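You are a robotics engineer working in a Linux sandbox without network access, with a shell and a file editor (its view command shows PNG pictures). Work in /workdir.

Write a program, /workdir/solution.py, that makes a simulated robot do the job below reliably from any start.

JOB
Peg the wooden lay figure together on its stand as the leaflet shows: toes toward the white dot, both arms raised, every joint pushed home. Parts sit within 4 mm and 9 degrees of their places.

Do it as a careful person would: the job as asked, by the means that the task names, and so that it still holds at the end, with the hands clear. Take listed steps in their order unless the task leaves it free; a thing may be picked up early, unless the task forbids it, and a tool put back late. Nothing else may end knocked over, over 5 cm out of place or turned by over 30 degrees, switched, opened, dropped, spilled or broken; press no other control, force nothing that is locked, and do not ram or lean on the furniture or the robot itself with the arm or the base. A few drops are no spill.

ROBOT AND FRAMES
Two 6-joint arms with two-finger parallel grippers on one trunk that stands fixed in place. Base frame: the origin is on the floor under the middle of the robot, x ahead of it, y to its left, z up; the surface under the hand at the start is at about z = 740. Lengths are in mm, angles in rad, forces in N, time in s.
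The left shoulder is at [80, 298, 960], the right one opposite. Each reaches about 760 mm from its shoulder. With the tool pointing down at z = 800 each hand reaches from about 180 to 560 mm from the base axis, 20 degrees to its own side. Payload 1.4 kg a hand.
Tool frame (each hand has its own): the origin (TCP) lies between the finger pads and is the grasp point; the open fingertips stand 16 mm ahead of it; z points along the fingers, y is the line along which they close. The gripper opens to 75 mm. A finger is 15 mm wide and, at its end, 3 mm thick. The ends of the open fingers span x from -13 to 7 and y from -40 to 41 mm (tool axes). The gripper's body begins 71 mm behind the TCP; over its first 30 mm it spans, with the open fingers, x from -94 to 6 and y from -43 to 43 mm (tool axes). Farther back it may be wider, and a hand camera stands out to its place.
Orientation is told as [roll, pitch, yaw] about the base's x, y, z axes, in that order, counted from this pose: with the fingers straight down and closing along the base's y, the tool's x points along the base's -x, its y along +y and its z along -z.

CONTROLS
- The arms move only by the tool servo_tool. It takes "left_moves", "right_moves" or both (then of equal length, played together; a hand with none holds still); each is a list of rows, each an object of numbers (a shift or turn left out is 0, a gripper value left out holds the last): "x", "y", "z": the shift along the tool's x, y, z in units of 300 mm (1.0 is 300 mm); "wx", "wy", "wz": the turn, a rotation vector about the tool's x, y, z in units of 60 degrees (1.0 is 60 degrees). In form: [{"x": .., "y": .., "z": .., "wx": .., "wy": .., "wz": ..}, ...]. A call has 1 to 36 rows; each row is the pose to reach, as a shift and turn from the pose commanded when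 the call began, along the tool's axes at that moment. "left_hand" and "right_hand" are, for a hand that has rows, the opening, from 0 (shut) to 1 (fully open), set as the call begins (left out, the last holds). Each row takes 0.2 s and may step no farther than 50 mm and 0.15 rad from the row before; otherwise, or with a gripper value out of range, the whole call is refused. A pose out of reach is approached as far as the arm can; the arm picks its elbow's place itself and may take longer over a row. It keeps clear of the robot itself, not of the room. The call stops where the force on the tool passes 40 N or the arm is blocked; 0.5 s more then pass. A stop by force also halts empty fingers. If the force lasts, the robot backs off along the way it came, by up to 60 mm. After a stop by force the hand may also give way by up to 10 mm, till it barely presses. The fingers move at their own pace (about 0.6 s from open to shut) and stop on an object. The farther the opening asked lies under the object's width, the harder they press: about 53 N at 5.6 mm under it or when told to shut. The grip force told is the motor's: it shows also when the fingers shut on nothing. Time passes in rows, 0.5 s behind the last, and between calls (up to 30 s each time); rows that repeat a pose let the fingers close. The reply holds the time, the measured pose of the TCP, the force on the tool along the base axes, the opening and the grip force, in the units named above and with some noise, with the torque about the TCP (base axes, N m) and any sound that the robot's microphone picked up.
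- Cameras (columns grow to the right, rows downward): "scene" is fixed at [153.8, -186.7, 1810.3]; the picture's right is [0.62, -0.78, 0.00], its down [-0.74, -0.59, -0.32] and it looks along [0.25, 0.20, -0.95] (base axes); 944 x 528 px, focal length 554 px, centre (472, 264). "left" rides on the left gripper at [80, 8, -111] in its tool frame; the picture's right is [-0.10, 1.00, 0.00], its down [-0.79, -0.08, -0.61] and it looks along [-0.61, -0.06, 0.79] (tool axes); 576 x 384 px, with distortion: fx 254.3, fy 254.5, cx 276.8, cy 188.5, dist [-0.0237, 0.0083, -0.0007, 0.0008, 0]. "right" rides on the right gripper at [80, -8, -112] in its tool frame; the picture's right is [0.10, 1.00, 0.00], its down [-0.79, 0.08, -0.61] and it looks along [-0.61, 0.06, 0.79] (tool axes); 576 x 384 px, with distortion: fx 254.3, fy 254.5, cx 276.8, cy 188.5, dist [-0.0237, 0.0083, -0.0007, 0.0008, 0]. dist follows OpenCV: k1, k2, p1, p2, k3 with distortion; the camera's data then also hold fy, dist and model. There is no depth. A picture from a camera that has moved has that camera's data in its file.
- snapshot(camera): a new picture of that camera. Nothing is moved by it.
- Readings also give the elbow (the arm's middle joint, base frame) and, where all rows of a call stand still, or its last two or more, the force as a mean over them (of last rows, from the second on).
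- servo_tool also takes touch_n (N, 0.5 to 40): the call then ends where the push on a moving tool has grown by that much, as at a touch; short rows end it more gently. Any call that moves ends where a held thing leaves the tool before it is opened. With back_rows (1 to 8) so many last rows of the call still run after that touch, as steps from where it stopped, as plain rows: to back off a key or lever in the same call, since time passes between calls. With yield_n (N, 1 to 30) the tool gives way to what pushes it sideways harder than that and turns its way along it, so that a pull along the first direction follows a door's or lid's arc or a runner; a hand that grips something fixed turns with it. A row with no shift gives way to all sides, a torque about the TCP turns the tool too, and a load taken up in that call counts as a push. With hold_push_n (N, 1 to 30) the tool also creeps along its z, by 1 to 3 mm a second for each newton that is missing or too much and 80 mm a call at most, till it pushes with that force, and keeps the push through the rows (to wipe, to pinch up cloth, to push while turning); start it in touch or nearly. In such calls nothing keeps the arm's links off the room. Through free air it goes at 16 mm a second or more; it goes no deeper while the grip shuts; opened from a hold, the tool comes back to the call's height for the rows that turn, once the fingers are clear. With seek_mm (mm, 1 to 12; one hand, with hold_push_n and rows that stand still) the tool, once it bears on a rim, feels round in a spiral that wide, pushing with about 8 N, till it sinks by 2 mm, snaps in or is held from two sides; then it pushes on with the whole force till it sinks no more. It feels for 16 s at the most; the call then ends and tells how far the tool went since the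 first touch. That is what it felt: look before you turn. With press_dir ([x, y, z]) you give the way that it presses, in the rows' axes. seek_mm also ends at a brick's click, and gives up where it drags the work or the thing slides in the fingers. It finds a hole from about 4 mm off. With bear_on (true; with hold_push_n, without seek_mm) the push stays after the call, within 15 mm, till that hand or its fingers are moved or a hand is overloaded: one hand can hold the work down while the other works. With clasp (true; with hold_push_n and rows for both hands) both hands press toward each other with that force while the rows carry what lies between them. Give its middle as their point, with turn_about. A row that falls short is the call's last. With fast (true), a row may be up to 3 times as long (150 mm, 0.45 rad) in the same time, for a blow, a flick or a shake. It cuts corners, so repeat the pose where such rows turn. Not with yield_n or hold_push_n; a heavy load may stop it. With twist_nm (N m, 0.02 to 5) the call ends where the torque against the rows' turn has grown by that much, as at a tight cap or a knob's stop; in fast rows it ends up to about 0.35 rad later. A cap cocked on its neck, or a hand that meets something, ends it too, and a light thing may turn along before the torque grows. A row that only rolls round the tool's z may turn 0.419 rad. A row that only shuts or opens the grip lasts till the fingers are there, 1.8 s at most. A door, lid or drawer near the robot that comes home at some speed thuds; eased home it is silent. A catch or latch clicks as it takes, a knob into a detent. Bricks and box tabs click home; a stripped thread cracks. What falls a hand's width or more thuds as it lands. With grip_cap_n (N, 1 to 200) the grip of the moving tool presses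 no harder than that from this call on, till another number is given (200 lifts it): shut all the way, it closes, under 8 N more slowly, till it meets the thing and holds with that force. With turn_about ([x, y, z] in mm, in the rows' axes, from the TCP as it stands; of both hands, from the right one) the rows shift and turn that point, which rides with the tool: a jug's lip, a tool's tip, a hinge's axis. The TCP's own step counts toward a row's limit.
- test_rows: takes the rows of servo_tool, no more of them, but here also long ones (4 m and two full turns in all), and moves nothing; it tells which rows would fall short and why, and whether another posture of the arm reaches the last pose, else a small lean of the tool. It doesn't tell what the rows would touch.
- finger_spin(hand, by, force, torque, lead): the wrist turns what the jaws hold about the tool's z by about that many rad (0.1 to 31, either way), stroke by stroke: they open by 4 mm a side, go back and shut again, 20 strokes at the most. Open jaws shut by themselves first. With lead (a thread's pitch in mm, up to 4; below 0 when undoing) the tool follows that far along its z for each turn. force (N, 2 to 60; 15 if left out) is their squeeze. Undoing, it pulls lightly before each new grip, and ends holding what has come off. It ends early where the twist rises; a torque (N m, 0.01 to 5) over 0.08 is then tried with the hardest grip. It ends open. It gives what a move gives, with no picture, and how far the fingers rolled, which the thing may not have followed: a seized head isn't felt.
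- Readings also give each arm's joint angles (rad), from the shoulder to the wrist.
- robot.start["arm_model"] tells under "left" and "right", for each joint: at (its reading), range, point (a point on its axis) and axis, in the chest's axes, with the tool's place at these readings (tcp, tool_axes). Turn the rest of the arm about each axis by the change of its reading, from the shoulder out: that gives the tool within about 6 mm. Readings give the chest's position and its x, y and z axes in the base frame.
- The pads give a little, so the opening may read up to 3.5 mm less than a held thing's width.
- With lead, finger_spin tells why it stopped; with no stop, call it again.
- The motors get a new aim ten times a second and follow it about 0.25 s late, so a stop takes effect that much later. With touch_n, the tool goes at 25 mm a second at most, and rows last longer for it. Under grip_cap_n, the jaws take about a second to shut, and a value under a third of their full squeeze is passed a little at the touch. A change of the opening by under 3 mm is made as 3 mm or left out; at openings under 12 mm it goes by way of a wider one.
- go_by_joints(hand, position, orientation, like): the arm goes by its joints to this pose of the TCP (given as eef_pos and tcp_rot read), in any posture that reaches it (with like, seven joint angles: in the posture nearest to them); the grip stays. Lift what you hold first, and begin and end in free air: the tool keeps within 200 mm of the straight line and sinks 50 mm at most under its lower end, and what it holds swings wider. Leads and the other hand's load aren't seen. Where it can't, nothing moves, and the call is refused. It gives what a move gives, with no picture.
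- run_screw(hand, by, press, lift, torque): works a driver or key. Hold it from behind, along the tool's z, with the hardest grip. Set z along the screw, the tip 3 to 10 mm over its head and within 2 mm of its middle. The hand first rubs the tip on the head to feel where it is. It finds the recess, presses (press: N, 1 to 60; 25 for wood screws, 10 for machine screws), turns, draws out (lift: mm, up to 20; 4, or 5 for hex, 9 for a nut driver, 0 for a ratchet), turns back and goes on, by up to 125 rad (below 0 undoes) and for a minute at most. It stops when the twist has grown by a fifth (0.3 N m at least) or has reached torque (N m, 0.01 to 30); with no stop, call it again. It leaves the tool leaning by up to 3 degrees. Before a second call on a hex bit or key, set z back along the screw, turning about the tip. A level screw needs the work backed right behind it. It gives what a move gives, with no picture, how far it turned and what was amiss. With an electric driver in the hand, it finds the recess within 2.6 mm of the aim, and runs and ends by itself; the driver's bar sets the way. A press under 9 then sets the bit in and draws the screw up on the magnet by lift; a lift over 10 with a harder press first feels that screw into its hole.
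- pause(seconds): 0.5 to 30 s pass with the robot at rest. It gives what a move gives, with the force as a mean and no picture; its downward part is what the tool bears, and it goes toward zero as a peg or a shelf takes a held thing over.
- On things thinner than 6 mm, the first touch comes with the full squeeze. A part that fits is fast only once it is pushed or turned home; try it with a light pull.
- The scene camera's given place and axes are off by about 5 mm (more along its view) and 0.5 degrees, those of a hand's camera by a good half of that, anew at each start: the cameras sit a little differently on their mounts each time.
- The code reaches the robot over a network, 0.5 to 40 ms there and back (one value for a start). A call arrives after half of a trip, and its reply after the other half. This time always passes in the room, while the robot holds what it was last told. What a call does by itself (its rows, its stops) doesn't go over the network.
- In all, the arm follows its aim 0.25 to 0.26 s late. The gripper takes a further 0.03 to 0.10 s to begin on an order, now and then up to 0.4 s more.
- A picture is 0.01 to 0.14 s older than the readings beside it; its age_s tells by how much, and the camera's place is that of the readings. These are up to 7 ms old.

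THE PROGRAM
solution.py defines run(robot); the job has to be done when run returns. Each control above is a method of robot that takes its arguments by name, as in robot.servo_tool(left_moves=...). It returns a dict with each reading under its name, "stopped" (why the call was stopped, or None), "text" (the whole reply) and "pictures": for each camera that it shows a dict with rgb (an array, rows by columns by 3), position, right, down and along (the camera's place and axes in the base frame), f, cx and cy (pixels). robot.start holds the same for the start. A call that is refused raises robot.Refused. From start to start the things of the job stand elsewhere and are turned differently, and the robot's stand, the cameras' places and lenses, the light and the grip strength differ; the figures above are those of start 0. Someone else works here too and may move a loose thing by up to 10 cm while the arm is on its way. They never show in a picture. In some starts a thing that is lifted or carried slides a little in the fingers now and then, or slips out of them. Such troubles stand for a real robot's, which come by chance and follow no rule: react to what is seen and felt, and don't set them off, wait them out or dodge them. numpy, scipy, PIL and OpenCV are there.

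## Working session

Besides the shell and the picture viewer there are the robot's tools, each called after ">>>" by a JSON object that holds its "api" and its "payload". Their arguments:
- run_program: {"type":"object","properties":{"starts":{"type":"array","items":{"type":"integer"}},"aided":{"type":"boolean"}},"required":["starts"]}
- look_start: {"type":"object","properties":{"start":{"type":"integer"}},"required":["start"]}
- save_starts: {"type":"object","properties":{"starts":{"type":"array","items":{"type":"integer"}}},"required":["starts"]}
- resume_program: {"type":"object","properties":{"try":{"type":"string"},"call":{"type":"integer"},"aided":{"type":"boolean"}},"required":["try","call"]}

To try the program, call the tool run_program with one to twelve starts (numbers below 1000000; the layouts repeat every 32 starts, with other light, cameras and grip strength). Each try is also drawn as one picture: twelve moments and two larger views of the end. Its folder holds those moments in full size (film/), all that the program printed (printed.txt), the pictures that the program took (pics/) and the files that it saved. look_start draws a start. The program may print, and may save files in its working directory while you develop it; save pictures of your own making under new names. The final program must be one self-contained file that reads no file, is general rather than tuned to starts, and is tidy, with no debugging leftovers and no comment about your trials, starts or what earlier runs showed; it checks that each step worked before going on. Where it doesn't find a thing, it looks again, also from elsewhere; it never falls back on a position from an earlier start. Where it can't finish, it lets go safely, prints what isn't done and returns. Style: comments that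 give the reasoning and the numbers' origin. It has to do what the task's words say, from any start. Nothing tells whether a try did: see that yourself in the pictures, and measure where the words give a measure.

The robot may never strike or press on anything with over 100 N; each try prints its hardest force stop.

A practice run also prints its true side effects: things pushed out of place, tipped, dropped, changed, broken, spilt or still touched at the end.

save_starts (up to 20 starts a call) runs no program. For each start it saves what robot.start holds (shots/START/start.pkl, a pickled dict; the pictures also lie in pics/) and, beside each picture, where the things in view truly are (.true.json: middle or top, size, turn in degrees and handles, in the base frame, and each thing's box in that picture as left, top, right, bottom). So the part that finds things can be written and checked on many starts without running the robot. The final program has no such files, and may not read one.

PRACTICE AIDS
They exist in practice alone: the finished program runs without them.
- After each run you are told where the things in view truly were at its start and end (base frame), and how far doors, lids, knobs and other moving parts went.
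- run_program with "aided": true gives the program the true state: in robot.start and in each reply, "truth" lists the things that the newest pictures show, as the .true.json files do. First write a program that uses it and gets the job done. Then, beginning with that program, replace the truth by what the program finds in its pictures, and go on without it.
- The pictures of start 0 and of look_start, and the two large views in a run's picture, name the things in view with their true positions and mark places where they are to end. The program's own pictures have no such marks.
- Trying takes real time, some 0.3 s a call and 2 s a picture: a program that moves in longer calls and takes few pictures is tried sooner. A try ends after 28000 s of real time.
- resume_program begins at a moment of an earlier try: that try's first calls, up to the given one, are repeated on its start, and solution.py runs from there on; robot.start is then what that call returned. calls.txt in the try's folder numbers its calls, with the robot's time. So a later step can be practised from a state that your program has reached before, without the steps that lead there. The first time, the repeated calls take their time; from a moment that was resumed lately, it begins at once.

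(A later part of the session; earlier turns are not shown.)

```bash
cd /workdir; cat src/s0_head.py src/s1_geom.py src/s2_view.py src/s3_calib.py
```

```text
"""Pegs the wooden lay figure together on its stand.

Lengths are in mm and angles in rad unless a name or comment says otherwise. All places are kept in
the board frame: its origin lies on the mat under the stand's rod, z is up, and the white dot lies
toward -x. The board carries 17 small pins, which serve as the calibration target for both arms.
"""
import functools
import itertools

import cv2
import numpy as np
from scipy.linalg import block_diag
from scipy.spatial import ConvexHull, cKDTree
from scipy.spatial.distance import cdist
from scipy.spatial.transform import Rotation

cv2.setNumThreads(1)
DEG = np.pi / 180
UP = np.array([0., 0., 1.])


class Trouble(Exception):
    """A step did not work; the message says what was seen or felt."""


# ---------------------------------------------------------------------------------------------
# Poses (4 x 4, also in stacks) and the arm's nominal kinematics
# ---------------------------------------------------------------------------------------------

def shift(x=0., y=0., z=0.):
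    M = np.eye(4)
    M[:3, 3] = x, y, z
    return M


def turn(axis, angle):
    """A turn about x (0), y (1) or z (2); a stack of turns for an array of angles."""
    angle = np.asarray(angle, float)
    M = np.zeros(angle.shape + (4, 4))
    i, j = (axis + 1) % 3, (axis + 2) % 3
    M[..., 3, 3] = M[..., axis, axis] = 1
    M[..., i, i] = M[..., j, j] = np.cos(angle)
    M[..., j, i] = np.sin(angle)
    M[..., i, j] = -M[..., j, i]
    return M


def inv(M):
    N = np.zeros_like(M)
    N[..., :3, :3] = np.swapaxes(M[..., :3, :3], -1, -2)
    N[..., :3, 3] = -(N[..., :3, :3] @ M[..., :3, 3:])[..., 0]
    N[..., 3, 3] = 1
    return N


def motion(v):
    """The pose for a 6-vector of shift (mm) and rotation vector (degrees)."""
    v = np.asarray(v, float)
    M = np.zeros(v.shape[:-1] + (4, 4))
    M[..., :3, :3] = Rotation.from_rotvec(v[..., 3:] * DEG).as_matrix()
    M[..., :3, 3] = v[..., :3]
    M[..., 3, 3] = 1
    return M


def gap(A, B):
    """The 6-vector that leads from A to B in A's axes: B = A @ motion(gap(A, B))."""
    D = inv(A) @ B
    return np.concatenate([D[..., :3, 3], Rotation.from_matrix(D[..., :3, :3]).as_rotvec() / DEG], -1)


def carry(M, points):
    """The points as seen from outside the frame M (or from outside each frame of a stack)."""
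    return np.asarray(points, float) @ np.swapaxes(M[..., :3, :3], -1, -2) + (
        M[..., None, :3, 3] if M.ndim > 2 else M[:3, 3])


def placed(M, position):
    M = M.copy()
    M[..., :3, 3] = position
    return M


def norm(v):
    return np.linalg.norm(v, axis=-1)


def unit(v):
    return v / np.maximum(norm(v), 1e-9)[..., None]


def wrap(angle, period=2 * np.pi):
    return (angle + period / 2) % period - period / 2


def grid(*axes):
    return np.stack(np.meshgrid(*axes, indexing='ij'), -1).reshape(-1, len(axes))


def skew(v):
    return np.cross(np.eye(3), v[..., None, :])


def tool_axes(heading, pitch, roll=0.):
    """The tool leaning by pitch from straight down toward heading, then rolled about the fingers."""
    return turn(2, heading) @ turn(1, np.pi - np.asarray(pitch)) @ turn(2, roll)


# The chain of robot.start["arm_model"], turned back to zero readings: (axis, offset to the joint).
# Both arms are alike once the left one's first, fifth and sixth readings are negated.
CHAIN = ((2, (0, 0, 0)), (1, (20, 0, 0)), (1, (0, 0, 264)), (1, (-60, 0, 245)), (0, (0, 0, 74)), (2, (0, 0, 0)))
WRIST_TO_TCP = np.array([44, 0, 166.3])
JOINT_LOW = np.array([-2.5, -1.536, 0.035, -1.536, -1.536, -2.059])
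JOINT_HIGH = np.array([2.5, 2.059, 3.054, 1.536, 1.536, 2.059])
STRAIGHT_ELBOW = np.arctan2(60, 245)
SIDE = {'left': 1, 'right': -1}


def link_frames(q):
    """The frames of the six joints and of the tool, from the arm's root."""
    frames, M = [], np.eye(4)
    for j, (axis, offset) in enumerate(CHAIN):
        M = M @ shift(*offset) @ turn(axis, q[..., j])
        frames.append(M)
    return frames + [M @ shift(*WRIST_TO_TCP)]


def forward(q):
    return link_frames(q)[-1]


def backward(M):
    """The elbow-up joints for a tool pose; out of reach the elbow comes out straight."""
    wrist = M[..., :3, 3] - M[..., :3, :3] @ WRIST_TO_TCP
    q1 = np.arctan2(wrist[..., 1], wrist[..., 0])
    R = turn(2, -q1) @ M
    q5 = -np.arcsin(np.clip(R[..., 1, 2], -1, 1))
    pitch = np.arctan2(R[..., 0, 2], R[..., 2, 2]) % (2 * np.pi)
    R = turn(0, -q5) @ turn(1, -pitch) @ R
    out = np.hypot(wrist[..., 0], wrist[..., 1]) - 20 - 74 * np.sin(pitch)
    up = wrist[..., 2] - 74 * np.cos(pitch)
    upper, fore = 264, np.hypot(60, 245)
    bend = np.arccos(np.clip((out ** 2 + up ** 2 - upper ** 2 - fore ** 2) / (2 * upper * fore), -1, 1))
    q2 = np.arctan2(out, up) - np.arctan2(fore * np.sin(bend), upper + fore * np.cos(bend))
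    q3 = bend + STRAIGHT_ELBOW
    return np.stack([q1, q2, q3, pitch - q2 - q3, q5, np.arctan2(R[..., 1, 0], R[..., 0, 0])], -1)


def slack(q):
    """How far (rad) the nearest joint is from its stop; a nearly straight elbow counts as a stop."""
    room = np.minimum(q - JOINT_LOW, JOINT_HIGH - q).min(-1)
    return np.minimum(room, (q[..., 2] - STRAIGHT_ELBOW - 0.2) / 2)


def jacobian(q, point=None):
    """Shift (mm) of a point of the tool and turn (rad) per rad of each joint, in the root's axes."""
    frames = link_frames(q)
    point = frames[-1][..., :3, 3] if point is None else point
    axes = [F[..., :3, axis] for F, (axis, _) in zip(frames, CHAIN)]
    return np.stack([np.concatenate([np.cross(a, point - F[..., :3, 3]), a], -1)
                     for a, F in zip(axes, frames)], -1)


def weight_torque(q):
    """Roughly what each joint carries (N m); the calibration finds how far that bends it."""
    frames = link_frames(q)
    torque = np.zeros(q.shape)
    for last, centre, kg in ((1, (0, 0, 130), 1.2), (2, (-50, 0, 120), 1.), (4, (0, 0, 0), .7), (5, (0, 0, 90), .7)):
        point = (frames[last] @ np.r_[centre, 1.])[..., :3]
        for j in range(1, last + 1):
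            lever = np.cross(point - frames[j][..., :3, 3], -UP)
            torque[..., j] += 0.00981 * kg * (lever * frames[j][..., :3, CHAIN[j][0]]).sum(-1)
    return torque


def nominal_mount(side):
    """The hand camera (right, down, along) in the tool frame, as the robot's data give it."""
    along = unit(np.array([-0.609, -0.0595 * side, 0.791]))
    right = unit(np.cross(along, UP))
    M = shift(80, 7.85 * side, -111)
    M[:3, :3] = np.c_[right, np.cross(along, right), along]
    return M


# ---------------------------------------------------------------------------------------------
# Pictures
# ---------------------------------------------------------------------------------------------

def sample(image, uv):
    """The image between its pixels, at an array (n, m, 2) of places."""
    uv = uv.astype(np.float32)
    return cv2.remap(image, uv[..., 0], uv[..., 1], cv2.INTER_LINEAR, borderMode=cv2.BORDER_REPLICATE)


class View:
    """One picture with its lens, the camera's pose in the board frame and that pose's covariance."""

    def __init__(self, picture):
        self.rgb = np.asarray(picture['rgb'])
        self.size = np.array(self.rgb.shape[1::-1])
        self.focal = np.array([picture['f'], picture.get('fy', picture['f'])], float)
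        self.centre = np.array([picture['cx'], picture['cy']], float)
        self.dist = np.array(picture.get('dist', np.zeros(5)), float)
        left, _, right = np.linalg.svd(np.c_[picture['right'], picture['down'], picture['along']])
        self.told = shift(*picture['position'])
        self.told[:3, :3] = left @ right
        self.pose, self.cov = self.told, np.eye(6)
        self.hand = self.reading = None
        self.own_jaws, self.other_jaws = [], []
        self.cache = {}

    def local(self, points, pose=None):
        pose = self.pose if pose is None else pose
        return (np.asarray(points, float) - pose[:3, 3]) @ pose[:3, :3]

    def pixels(self, local):
        flat = local[..., :2] / np.maximum(local[..., 2:], 1.)
        x, y = flat[..., 0], flat[..., 1]
        k1, k2, p1, p2, _ = self.dist
        r2 = np.minimum(x * x + y * y, 3.)
        gain = 1 + k1 * r2 + k2 * r2 * r2
        bent = np.stack([x * gain + 2 * p1 * x * y + p2 * (r2 + 2 * x * x),
                         y * gain + 2 * p2 * x * y + p1 * (r2 + 2 * y * y)], -1)
        return bent * self.focal + self.centre

    def project(self, points, pose=None):
        return self.pixels(self.local(points, pose))

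    def inside(self, uv, border=0):
        return ((uv >= border) & (uv <= self.size - 1 - border)).all(-1)

    def shows(self, point, radius=0.):
        """Whether a ball reaches into the picture; below zero, whether a point lies that far inside."""
        local = self.local(point)
        return local[2] > 40 and self.inside(self.pixels(local), -radius * self.focal[0] / local[2])

    def rays(self, uv):
        K = np.array([[self.focal[0], 0, self.centre[0]], [0, self.focal[1], self.centre[1]], [0, 0, 1]])
        flat = cv2.undistortPoints(np.asarray(uv, float).reshape(-1, 1, 2), K, self.dist).reshape(-1, 2)
        return np.c_[flat, np.ones(len(flat))] @ self.pose[:3, :3].T

    def on_level(self, uv, z):
        """Where the pixels' rays meet the height z; very far away where they don't."""
        rays, eye = self.rays(uv), self.pose[:3, 3]
        return eye + rays * ((z - eye[2]) / np.minimum(rays[:, 2], -1e-3))[:, None]

    def flow(self, local):
        """Pixels (n, 2, 3) by which points move per mm along the camera's axes."""
        J = np.zeros((len(local), 2, 3))
        J[:, 0, 0], J[:, 1, 1] = self.focal
        J[:, :, 2] = -self.focal * local[:, :2] / local[:, 2:]
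        return J / local[:, 2, None, None]

    def own_flow(self, local):
        """Pixels (n, 2, 6) by which points move per mm and degree of the camera's own motion."""
        J = self.flow(local)
        return np.concatenate([-J, J @ skew(local) * DEG], -1)

    @property
    def screens(self):
        """The grippers that hide things; the camera's own one moves with it."""
        return [Body(jaws.shape, self.pose @ jaws.pose) for jaws in self.own_jaws] + self.other_jaws

    @property
    def smooth(self):
        if 'smooth' not in self.cache:
            self.cache['smooth'] = cv2.GaussianBlur(self.rgb.astype(np.float32), (0, 0), 0.7)
        return self.cache['smooth']

    @property
    def warmth(self):
        """Red over blue: about 0.2 on wood, 0 on grey and white, -0.1 on the mat."""
        return warmth(self.smooth)


def warmth(rgb):
    return (rgb[..., 0] - rgb[..., 2]) / (rgb.sum(-1) + 15)


# ---------------------------------------------------------------------------------------------
# Calibration: where each hand and its camera truly are
# ---------------------------------------------------------------------------------------------

# The board as measured in pictures: a 760 x 320 mat, 11 mm thick, with its pins' middles 3.3 mm up.
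MAT_LOW, MAT_HIGH, TABLE_Z = np.array([-220., -380.]), np.array([100., 380.]), -11.
PINS = np.array([(x, y, 3.3) for x, ys in ((45, (300,)), (50, (210, 140, -140, -210, -280)),
                                           (-50, (290, 140, -140, -230)), (-145, (140, -140)),
                                           (-155, (290, 220, 45, -50, -250))) for y in ys])

# The edges of the left hand's open fingers in its tool frame (the right hand mirrors them), each
# run with the finger on the same side. They are the mean of many camera mountings.
FINGER_EDGES = [np.array(edge) for edge in (
    [(6, -57.8, -42.7), (6, -55.5, -37.1), (6, -52.9, -31.0), (6, -50.1, -24.4), (6, -47.1, -17.1),
     (6, -44.1, -8.6), (6, -42.2, 2.3), (6, -39.9, 14.6)],
    [(3.1, -37.5, 16.5), (-7.2, -37.5, 14.8), (-13.8, -37.5, 7.5), (-19.9, -37.5, -0.2),
     (-25.3, -37.5, -8.2), (-30.5, -37.5, -15.9), (-35.4, -37.5, -23.3), (-40.1, -37.5, -30.5)],
    [(-30.6, 37.5, -21.8), (-26.4, 37.5, -14.8), (-22.2, 37.5, -7.4), (-17.7, 37.5, 0.2),
     (-12.0, 37.5, 7.0), (-6.0, 37.5, 13.8), (3.9, 37.5, 14.4)],
    [(6, 40.2, 14.8), (6, 43.1, -0.4), (6, 45.6, -13.0), (6, 49.5, -22.3), (6, 52.9, -30.5),
     (6, 56.0, -37.8), (6, 58.7, -44.3), (6, 60.5, -50.8), (6, 60.7, -57.3)])]


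def peak_offset(strength, offsets):
    """Where along each row the strength peaks, by a parabola through the top three, and how high."""
    k = np.clip(strength.argmax(1), 1, len(offsets) - 2)
    a, b, c = (strength[np.arange(len(k)), k + i] for i in (-1, 0, 1))
    step = np.clip(0.5 * (a - c) / np.minimum(a - 2 * b + c, -1e-9), -1, 1)
    return offsets[k] + step * (offsets[1] - offsets[0]), b


def fit_mount(view, side):
    """How far (6-vector in the tool frame) the camera sits off its mount, from the open fingers."""
    points = np.concatenate(FINGER_EDGES) * [1, side, 1]
    ahead = points + 0.01 * np.concatenate([np.gradient(e, axis=0) for e in FINGER_EDGES]) * [1, side, 1]
    grey = view.smooth.mean(2)

    def edges(x):
        camera = motion(x) @ nominal_mount(side)
        uv = view.project(points, camera)
        along = unit(view.project(ahead, camera) - uv)
        flow = np.stack([view.project(points, motion(x + d) @ nominal_mount(side)) - uv for d in np.eye(6)], -1)
        return uv, side * np.c_[along[:, 1], -along[:, 0]], flow

    uv, normal, flow = edges(np.zeros(6))
    shifts = grid(*[np.arange(-10, 10.1)] * 3)
    moved = uv + np.einsum('nij,gj->gni', flow[..., :3], shifts)
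    out, on = sample(grey, moved + 2 * normal), sample(grey, moved - 2 * normal)
    contrast = np.clip((out - on) / (out + on + 10), -.3, .3).mean(1) - 2e-4 * (shifts ** 2).sum(1)
    x = np.r_[shifts[contrast.argmax()], 0, 0, 0]
    prior = 1 / np.array([3, 3, 3, .3, .3, .3]) ** 2
    offsets = np.arange(-3, 3.01, .5)
    for _ in range(5):
        uv, normal, flow = edges(x)
        profile = sample(grey, uv[:, None] + offsets[:, None] * normal[:, None])
        miss, strength = peak_offset(profile[:, 2:] - profile[:, :-2], offsets[1:-1])
        weight = (strength > 5) / (0.3 ** 2 + miss ** 2)
        J = np.einsum('ni,nij->nj', normal, flow)
        x = x + np.linalg.solve(J.T * weight @ J + np.diag(prior), J.T @ (weight * miss) - prior * x)
    return x if np.mean((strength > 5) & (abs(miss) < .6)) > .6 else None


def pin_blobs(view):
    """The middles of small warm spots with nothing but mat around them."""
    warm = view.warmth
    around = cv2.medianBlur(np.clip(warm * 400 + 128, 0, 255).astype(np.uint8), 31)
    rise = warm - (around.astype(np.float32) - 128) / 400
    count, _, boxes, middles = cv2.connectedComponentsWithStats((rise > 0.055).astype(np.uint8))
    depths = view.local(view.on_level(middles, PINS[0, 2]))[:, 2]
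    found = []
    for (x, y, w, h, area), depth in zip(boxes[1:], depths[1:]):
        width = np.sqrt(4 * area / np.pi) * depth / view.focal[0]
        if area < 4 or not 4 < width < 13 or max(w, h) > 2.2 * min(w, h) or \
                not view.inside(np.array([(x, y), (x + w, y + h)]), 3).all():
            continue
        box = np.s_[y - 3:y + h + 3, x - 3:x + w + 3]
        rim = np.ones((h + 6, w + 6), bool)
        rim[1:-1, 1:-1] = False
        light = view.smooth[box].sum(2)[rim]
        top = rise[box].max()
        if top < 0.09 or np.percentile(warm[box][rim], 90) > warm[box].max() - 0.1 or \
                np.median(warm[box][rim]) > 0.02 or light.min() < 0.35 * np.median(light):
            continue
        weight = np.clip(rise[box] / top - 0.25, 0, 0.5)
        rows, columns = np.mgrid[box]
        found.append(np.array([(weight * columns).sum(), (weight * rows).sum()]) / weight.sum())
    return np.array(found).reshape(-1, 2)


def pose_from_points(view, points, uv, start, noise):
    """The camera pose that fits known points and the view's own pose, with the points' evidence.

    Evidence is (pose, H, b): a step d from that pose costs d'Hd - 2b'd."""
    pose, prior = start, np.linalg.inv(view.cov)
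    for _ in range(6):
        local = view.local(points, pose)
        miss = uv - view.pixels(local)
        weight = np.repeat(1 / (noise ** 2 + 0.25 * (miss ** 2).sum(1)), 2)
        J = view.own_flow(local).reshape(-1, 6)
        H, b = J.T * weight @ J, J.T @ (weight * miss.ravel())
        evidence = (pose, H, b)
        pose = pose @ motion(np.linalg.solve(H + prior, b + prior @ gap(pose, view.pose)))
    return pose, evidence


def match_pins(view, least):
    """The pins' evidence on the camera's pose, or None where fewer than least of them agree."""
    blobs = pin_blobs(view)
    if len(blobs) < least:
        return None
    seen = view.on_level(blobs, PINS[0, 2]) @ [1, 1j, 0]
    pins = PINS @ [1, 1j, 0]
    # Each pair of spots, taken for each pair of pins, gives a turn, a scale and a shift on the mat.
    i, j = np.triu_indices(len(seen), 1)
    k, m = np.nonzero(1 - np.eye(len(pins)))
    factor = (pins[k] - pins[m]) / (seen[i] - seen[j])[:, None]
    a, b = np.nonzero((abs(np.log(abs(factor))) < 0.2) & (abs(np.angle(factor)) < 0.5))
    mapped = (seen - seen[i[a], None]) * factor[a, b, None] + pins[k[b], None]
    reach = 10 + 4 * np.sqrt(np.trace(view.cov[:3, :3])) + 25 * np.sqrt(np.trace(view.cov[3:, 3:]))
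    mapped = np.concatenate([seen[None], mapped[np.median(abs(mapped - seen), 1) < reach]])
    distance = abs(mapped[..., None] - pins)
    votes = np.exp(-(distance.min(2) / 10) ** 2).sum(1)
    best, most, tried = None, least - 1, set()
    for guess in np.argsort(-votes)[:40]:
        which, close = distance[guess].argmin(1), distance[guess].min(1) < 14
        key = tuple(np.where(close, which, -1))
        if key in tried or len(tried) > 5:
            continue
        tried.add(key)
        pose = view.pose
        for tolerance in (5, 2.5, 1.2):
            if close.sum() < least:
                break
            pose, evidence = pose_from_points(view, PINS[which[close]], blobs[close], pose, 0.25)
            miss, which = cKDTree(view.project(PINS, pose)).query(blobs)
            close = miss < tolerance
        else:
            step = gap(view.pose, pose)
            if close.sum() > most and step @ np.linalg.solve(view.cov, step) < 60:
                best, most = evidence, close.sum()
    return best


class Calibration:
    """Turns an arm's readings into true poses in the board frame, fitted to all its pictures so far.

    The 28 numbers (mm and degrees): the root's pose, an offset for each joint, the sag of four
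    joints per N m, the play of each joint, and a last correction at the tool. A reading is the six
    motor angles and, for each joint, the side (-1 to 1) of its play that the motor leans on."""

    # The board may stand anywhere before the robot; the rest follows the robot's description.
    MEAN = np.r_[np.zeros(12), 0, 0, .5, .5, .15, .02, .02, .05, .12, .12, np.zeros(6)]
    SPREAD = np.r_[150, 150, 6, .7, .7, 12, 1, 2, 2, 2.5, 2.5, 2.5, .12, .15, .7, .7,
                   .08, .04, .04, .06, .08, .08, 1.5, 1.5, 1.5, .3, .3, .3]
    # What no model explains from one picture to the next, per joint in degrees.
    SCATTER = np.array([.12, .05, .05, .08, .13, .13])

    def __init__(self, side):
        self.side = side
        self.first_root = shift(60 - 520, 300 * side - 50, 960 - 751)
        self.x, self.cov = self.MEAN.copy(), np.diag(self.SPREAD ** 2)
        self.mount = nominal_mount(side)
        self.mount_fits, self.evidence = [], []

    @property
    def play(self):
        return np.maximum(self.x[16:22], 0.02) * DEG

    @property
    def root(self):
        return self.first_root @ motion(self.x[:6])

    def bend(self, q, x=None):
        """True joint angles less the motors', play aside."""
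        x = self.x if x is None else x
        return (x[6:12] + np.r_[0, x[12:16], 0] * weight_torque(q)) * DEG

    def joints(self, reading, x=None):
        x = self.x if x is None else x
        q, lean = reading[..., :6], reading[..., 6:]
        return q + self.bend(q, x) - x[16:22] * DEG * lean

    def tool(self, joints, x=None):
        x = self.x if x is None else x
        return self.first_root @ motion(x[:6]) @ forward(joints) @ motion(x[22:])

    def solve(self, tool):
        """The true joint angles that put the tool there."""
        return backward(inv(self.root) @ tool @ inv(motion(self.x[22:])))

    def cameras(self, readings):
        """The camera poses, their change with the 28 numbers, and their scatter."""
        joints = self.joints(readings)
        poses = self.tool(joints) @ self.mount
        slopes = [gap(poses, self.tool(self.joints(readings, x), x) @ self.mount)
                  for x in self.x + 0.01 * np.eye(len(self.x))]
        wobble = np.stack([gap(poses, self.tool(joints + d) @ self.mount) for d in np.diag(self.SCATTER * DEG)], -1)
        scatter = wobble @ np.swapaxes(wobble, -1, -2) + np.diag(np.r_[[.2] * 3, [.03] * 3] ** 2)
        return poses, np.stack(slopes, -1) / 0.01, scatter

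    def place(self, view):
        poses, slopes, scatter = self.cameras(view.reading[None])
        view.pose, view.cov = poses[0], slopes[0] @ self.cov @ slopes[0].T + scatter[0]

    def learn_mount(self, view):
        fit = fit_mount(view, self.side)
        if fit is not None:
            self.mount_fits.append(fit)
            self.mount = motion(np.median(self.mount_fits, 0)) @ nominal_mount(self.side)

    def learn(self, reading, evidence):
        self.evidence.append((reading,) + evidence)
        readings, poses, H, b = map(np.array, zip(*self.evidence))
        prior = 1 / self.SPREAD ** 2
        for _ in range(6):
            model, J, scatter = self.cameras(readings)
            soften = np.linalg.inv(np.eye(6) + H @ scatter)
            weight = soften @ H
            pull = (soften @ (b[..., None] - H @ gap(poses, model)[..., None]))[..., 0]
            # A picture that the rest contradict counts less; the newest one has not been fitted yet.
            surprise = np.einsum('ni,nij,nj->n', pull, np.linalg.pinv(weight, 1e-7, hermitian=True), pull)
            trust = 1 / (1 + surprise / max(15, np.median(surprise)))
            if len(trust) < 6:
                trust[:] = 1
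            information = np.einsum('n,nik,nij,njl->kl', trust, J, weight, J, optimize=True) + np.diag(prior)
            step = np.linalg.solve(information, np.einsum('n,nik,ni->k', trust, J, pull) - prior * (self.x - self.MEAN))
            self.x = self.x + step
            if abs(step).max() < 0.05:
                break
        self.cov = np.linalg.inv(information)


def apply_evidence(view, evidence):
    """Moves the view to the pose that its evidence and its present pose agree on."""
    pose, H, b = evidence
    prior = np.linalg.inv(view.cov)
    view.cov = np.linalg.inv(H + prior)
    view.pose = pose @ motion(view.cov @ (b + prior @ gap(pose, view.pose)))
```

```bash
cd /workdir; cat src/s4_shapes.py src/s5_fit.py
```

```text
# ---------------------------------------------------------------------------------------------
# The parts: convex pieces measured in close pictures, and how they go together
# ---------------------------------------------------------------------------------------------

WOOD, DARK, OTHER = range(3)


def lathe(*rings, sides=24, power=2.):
    """The corners of a turned piece, from rings (z, radius) or (z, radius along x, radius along y)."""
    c, s = np.cos(np.arange(sides) * 2 * np.pi / sides), np.sin(np.arange(sides) * 2 * np.pi / sides)
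    bulge = (abs(c) ** power + abs(s) ** power) ** (-1 / power)
    return np.concatenate([np.c_[ring[1] * c * bulge, ring[-1] * s * bulge, np.full(sides, ring[0])] for ring in rings])


def bead(z, radius, low, high, x=0.):
    """A ball around (x, 0, z), cut flat at the heights low and high."""
    angles = np.linspace(*np.arcsin((np.array([low, high]) - z) / radius), 8)
    return lathe(*zip(z + radius * np.sin(angles), radius * np.cos(angles))) + [x, 0, 0]


def block(low, high):
    return grid(*zip(low, high)).astype(float)


class Piece:
    """A convex solid."""

    def __init__(self, corners, finish=WOOD):
        self.corners, self.finish = corners, finish
        self.hull = ConvexHull(corners)
        self.planes = np.unique(self.hull.equations.round(4), axis=0)
        self.centre = (corners.min(0) + corners.max(0)) / 2
        self.radius = norm(corners - self.centre).max()

    def depth(self, points):
        return -(points @ self.planes[:, :3].T + self.planes[:, 3]).max(-1)

    def crossing(self, eye, points, grown=0.):
        """Where the ray from eye through each point (at 1) enters the piece; inf where it misses."""
        rays = points - eye
        found = np.full(len(points), np.inf)
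        near = norm(np.cross(unit(rays), self.centre - eye)) < self.radius + max(grown, 0)
        if near.any():
            height, rate = self.planes[:, :3] @ eye + self.planes[:, 3] - grown, rays[near] @ self.planes[:, :3].T
            at = -height / np.where(rate == 0, 1e-9, rate)
            enter, leave = np.where(rate < 0, at, 0).max(1), np.where(rate >= 0, at, np.inf).min(1)
            found[near] = np.where(enter < leave, enter, np.inf)
        return found

    def balls(self):
        """A few balls that stand for the piece to within about 1.5 mm."""
        faces = self.corners[self.hull.simplices]
        mixes = np.random.default_rng(0).dirichlet([.7] * 3, 1 + 1200 // len(faces))
        bare = np.r_[self.corners, (mixes @ faces).reshape(-1, 3)]
        half = np.ptp(self.corners, axis=0) / 2
        centres = self.centre + grid(*[np.arange(-(h // 2), h // 2 + 1) * 2 for h in half])
        radii = self.depth(centres) + 0.8
        centres, radii = centres[radii > 2], radii[radii > 2]
        covers = cdist(centres, bare) < radii[:, None] + 2
        chosen = []
        while covers.shape[1] > 0.04 * len(bare) and covers.any():
            chosen.append((covers.sum(1) + 0.01 * radii).argmax())
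            covers = covers[:, ~covers[chosen[-1]]]
        return np.c_[centres[chosen], radii[chosen]]


def peg(x, z, square=False, height=12.):
    """A dark peg, 6 mm across, with its chamfer."""
    rings = (0, 2.95), (height - 1.6, 2.95), (height, 1.85)
    corners = np.concatenate([block((-r, -r, h), (r, r, h))[::2] for h, r in rings]) if square else lathe(*rings, sides=12)
    return Piece(corners + [x, 0, z], DARK)


class Shape:
    """A kind of part. Its origin is the mouth of its socket, z is up, and toes point along -y.

    period: the turn about z after which it looks the same (0 for a round part).
    grips: where the pads may lie, as (height, direction of closing or None for any, width, cost)."""

    def __init__(self, name, period, grips, *pieces):
        self.name, self.period, self.grips = name, period, grips
        self.pieces = [p if isinstance(p, Piece) else Piece(p) for p in pieces]
        self.corners = np.concatenate([p.corners for p in self.pieces])
        self.centre = (self.corners.min(0) + self.corners.max(0)) / 2
        self.radius = norm(self.corners - self.centre).max()

    def balls(self):
        return np.concatenate([p.balls() for p in self.pieces])


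X, Y = np.eye(3)[:2]
FOOT = Shape('foot', 2 * np.pi, [(13, X, 19.5, 0), (18, None, 18, .5), (27, None, 6, 3)],
             lathe((0, 10), (7, 10), (14, 9.3), (21, 8)),
             np.array([(s * x, -y, k * (16.4 - 0.325 * y)) for s in (1, -1) for k in (0, 1)
                       for x, y in ((8.6, 4.7), (9.8, 18.3), (10.3, 24.5), (9.2, 32.5), (4.3, 38))]), peg(0, 21))
SHIN = Shape('shin', 0, [(34, None, 21.4, 0)],
             lathe((0, 7), (10, 8.3), (20, 9.7), (30, 10.5), (36, 10.7), (42, 10), (48, 7)), bead(55.7, 9.7, 48, 62), peg(0, 62))
THIGH = Shape('thigh', 0, [(41, None, 26, 0)],
              lathe((0, 9.1), (12, 10.5), (24, 11.7), (36, 12.9), (46, 13.1), (51, 8.2)), bead(58.1, 11.3, 50, 66), peg(0, 66))
PELVIS = Shape('pelvis', np.pi, [(16, Y, 36, 0), (16, X, 67, 2), (42, X, 6, 3), (42, Y, 6, 3)],
               lathe((0, 33.5, 17.6), (8, 33.5, 18.1), (20, 33.3, 18), (28, 30.3, 16.4), (36, 22.8, 12.3), sides=32, power=3.),
               peg(0, 36, True))
WAIST = Shape('waist ball', np.pi / 2, [(13, None, 31, 0), (28, X, 6, 3), (28, Y, 6, 3)], bead(11, 15.5, 0, 22), peg(0, 22, True))
TORSO = Shape('torso', np.pi, [(34, Y, 39.6, 0), (49, None, 38, 2), (64, None, 6, 3)],
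              lathe((0, 25.6, 13.7), (10, 31.3, 16), (20, 35.7, 18.2), (30, 39.1, 19.8), (42.5, 39.9, 19.9), sides=32),
              lathe((42.5, 20, 19.1), (48, 18.6, 18.2), (54, 15.3, 14.8), (58, 9.2, 9.2)),
              peg(0, 58), peg(32, 42.5, True), peg(-32, 42.5, True))
NECK = Shape('neck', 0, [(12, None, 16, 0), (23, None, 6, 3)], lathe((0, 8.9), (6, 7.8)), lathe((6, 7.8), (17, 8)), peg(0, 17))
HEAD = Shape('head', 0, [(25, None, 32.6, 0)],
             lathe((0, 8.1), (6, 11.8), (13, 14.7), (21, 16.3), (28, 16.3), (35, 14.2), (41, 9.7), (44, 2.5)))
ARM = Shape('arm', 2 * np.pi, [(11, None, 22, 0)],
            bead(8.6, 11.1, 0, 19.6), bead(9.5, 10.4, 0, 17.2, 53),
            lathe((8, 7.5), (19, 8.9), (32, 8), (46, 6.6), sides=16)[:, [2, 0, 1]] + [0, 0, 9.5], peg(53, 17.2))
FOREARM = Shape('forearm', 0, [(14, None, 17, 0), (40, None, 14.4, 1.5)],
                lathe((0, 7), (8, 8.6), (16, 8.4), (26, 7.1), (34, 6.1)), bead(39.9, 7.2, 34, 44), peg(0, 44))
HAND = Shape('hand', np.pi, [(15, Y, 14.2, 0), (15, X, 22.3, .3), (23, Y, 13.6, 1), (23, X, 21, 1.3)],
             lathe((0, 9.8, 6.2), (6, 10.9, 7.1), (14, 11.2, 7.1), (23, 10.2, 6.6), (30, 8.1, 5.3), (36, 3.3, 2.1)))
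STAND = Shape('stand', 2 * np.pi, [], Piece(lathe((0, 64), (14, 64), (18, 59.5), sides=48), OTHER),
              Piece(lathe((18, 1.95), (187, 1.95), sides=8), OTHER), peg(19, 18, True, 10), peg(-19, 18, True, 10))
STAND.balls = np.r_[[(0, 0, z, 2.5) for z in range(20, 187, 3)], [(x, 0, 24, 5) for x in (19, -19)]]

# The leaflet's steps in their order: the part, the step that it sits on (None: the stand), its place
# there and its turn. Steps of the same shape may be done in either order.
STEPS = [(FOOT, None, (19, 0, 18), 0), (FOOT, None, (-19, 0, 18), 0),
         (SHIN, 0, (0, 0, 21), 0), (SHIN, 1, (0, 0, 21), 0),
         (THIGH, 2, (0, 0, 62), 0), (THIGH, 3, (0, 0, 62), 0),
         (PELVIS, None, (0, 0, 167), 0), (WAIST, 6, (0, 0, 36), 0), (TORSO, 7, (0, 0, 22), 0),
         (NECK, 8, (0, 0, 58), 0), (HEAD, 9, (0, 0, 17), 0),
         (ARM, 8, (32, 0, 42.5), 0), (ARM, 8, (-32, 0, 42.5), np.pi),
         (FOREARM, 11, (53, 0, 17.2), 0), (FOREARM, 12, (53, 0, 17.2), 0),
         (HAND, 13, (0, 0, 44), 0), (HAND, 14, (0, 0, 44), 0)]
SHAPES = list(dict.fromkeys(step[0] for step in STEPS))


class Body:
    """A shape somewhere, with the spread (mm, degrees; own axes) of what is known of its pose."""

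    def __init__(self, shape, pose, spread=(2, 2, 1, 2, 2, 5)):
        self.shape, self.pose, self.spread = shape, pose, np.array(spread, float)

    @property
    def centre(self):
        return carry(self.pose, self.shape.centre)

    @property
    def balls(self):
        return moved_balls(self.pose, self.shape.balls)

    @property
    def tilt(self):
        return np.arccos(np.clip(self.pose[2, 2], -1, 1))


def moved_balls(M, balls):
    return np.c_[carry(M, balls[:, :3]), balls[:, 3]]


# ---------------------------------------------------------------------------------------------
# Fitting shapes to pictures by their outlines
# ---------------------------------------------------------------------------------------------

def outline(view, body, spacing):
    """Points (own frame) on the outline of the body's pieces, their outward normals in the picture,
    and the number of the piece that each lies on."""
    found = []
    for k, piece in enumerate(body.shape.pieces):
        uv = view.project(carry(body.pose, piece.corners))
        a = cv2.convexHull(uv.astype(np.float32), returnPoints=False)[:, 0]
        b = np.roll(a, -1)
        sides = uv[b] - uv[a]
        run = np.r_[0, np.cumsum(norm(sides))]
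        count = int(np.clip(run[-1] / spacing, 8, 150))
        at = (np.arange(count) + 0.5) * run[-1] / count
        side = np.clip(np.searchsorted(run, at) - 1, 0, len(a) - 1)
        t = ((at - run[side]) / np.maximum(np.diff(run)[side], 1e-9))[:, None]
        found.append((piece.corners[a[side]] * (1 - t) + piece.corners[b[side]] * t,
                      unit(sides[side, ::-1] * [1, -1]), np.full(count, k)))
    return [np.concatenate(column) for column in zip(*found)]


def in_sight(view, points, finish, others, own=None, pieces=None):
    """Which outline points nothing hides, and which of them have no wood of a part right behind."""
    eye = view.pose[:3, 3]
    seen = view.inside(view.project(points), 3) & (view.local(points)[:, 2] > 30)
    clear = np.ones(len(points), bool)
    rays = unit(points - eye)
    for body in others:
        if norm(np.cross(rays, body.centre - eye)).min() > body.shape.radius + 2:
            continue
        back = inv(body.pose)
        own_eye, own_points = carry(back, eye), carry(back, points)
        for k, piece in enumerate(body.shape.pieces):
            at = piece.crossing(own_eye, own_points, 0.4 if body is own else 1.)
            if body is own:
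                at[pieces == k] = np.inf
            seen &= at > 1
            if piece.finish == WOOD:
                clear &= np.isinf(at) | (finish != WOOD)
    return seen, seen & clear


def visible_outline(view, body, others, spacing=2.5):
    """The part of the body's outline that should show as an edge: points, normals and finishes."""
    points, normals, pieces = outline(view, body, spacing)
    finish = np.array([p.finish for p in body.shape.pieces])[pieces]
    around = [body] + [b for b in others if b is not body] + view.screens
    keep = in_sight(view, carry(body.pose, points), finish, around, body, pieces)[1]
    return points[keep], normals[keep], finish[keep]


def find_edges(view, uv, normals, reach):
    """How far (pixels) along each normal the best edge lies, and its strength. A change of colour
    counts more than one of brightness, which a shadow makes too."""
    offsets = np.arange(-reach - 1, reach + 1.01, 0.5)
    profile = sample(view.smooth, uv[:, None] + offsets[:, None] * normals[:, None])
    change = (profile[:, 2:] - profile[:, :-2]) * np.sqrt(80 / (profile.mean((1, 2), keepdims=True) + 10))
    grey = change.mean(2, keepdims=True)
    strength = np.sqrt(grey[..., 0] ** 2 + 4 * ((change - grey) ** 2).sum(2))
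    return peak_offset(strength * np.exp(-(offsets[1:-1] / (2 * reach)) ** 2), offsets[1:-1])


def fit(bodies, views, others=(), reaches=(5, 3.5, 2.5, 1.5, 1.5), keep_views=False):
    """Moves the bodies and the views, each within its spread, until the outlines lie on edges.

    Each body gets its support (the share of its visible outline that lies on an edge), the number
    of points that this rests on, and the covariance of its pose."""
    things = list(bodies) + list(views)
    starts = [thing.pose for thing in things]
    priors = [np.diag(body.spread ** -2) for body in bodies] + [np.linalg.inv(view.cov) for view in views]
    for reach in reaches:
        H = block_diag(*priors)
        pull = np.concatenate([P @ gap(thing.pose, start) for P, thing, start in zip(priors, things, starts)])
        hits = [[np.zeros(0, bool)] for _ in bodies]
        for (i, body), (j, view) in itertools.product(enumerate(bodies), enumerate(views, len(bodies))):
            if not view.shows(body.centre, body.shape.radius):
                continue
            points, normals, _ = visible_outline(view, body, list(bodies) + list(others))
            if len(points) < 6:
                continue
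            local = view.local(carry(body.pose, points))
            miss, strength = find_edges(view, view.pixels(local), normals, reach)
            # Neighbouring points share their errors, hence the factor; an edge on the ground has a shadow.
            weight = (strength > 4) * (abs(miss) < reach) / (3 * ((0.1 + 0.15 * reach) ** 2 + miss ** 2))
            weight *= np.where(carry(body.pose, points)[:, 2] < 1.5, 0.3, 1)
            push = np.einsum('ni,nij->nj', normals, view.flow(local)) @ view.pose[:3, :3].T @ body.pose[:3, :3]
            J = np.c_[push, np.cross(points, push) * DEG, np.einsum('ni,nij->nj', normals, view.own_flow(local))]
            at = np.r_[6 * i:6 * i + 6, 6 * j:6 * j + 6]
            H[np.ix_(at, at)] += J.T * weight @ J
            pull[at] += J.T @ (weight * miss)
            hits[i].append((strength > 4) & (abs(miss) < 0.8))
        cov = np.linalg.inv(H)
        for thing, step in zip(things, (cov @ pull).reshape(-1, 6)):
            thing.pose = thing.pose @ motion(step)
    for i, body in enumerate(bodies):
        found = np.concatenate(hits[i])
        body.support, body.points = found.sum() / (len(found) + 5), len(found)
        body.cov = cov[6 * i:6 * i + 6, 6 * i:6 * i + 6]
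    for j, view in enumerate(views, len(bodies)):
        if keep_views:
            view.cov = cov[6 * j:6 * j + 6, 6 * j:6 * j + 6]
        else:
            view.pose = starts[j]
```

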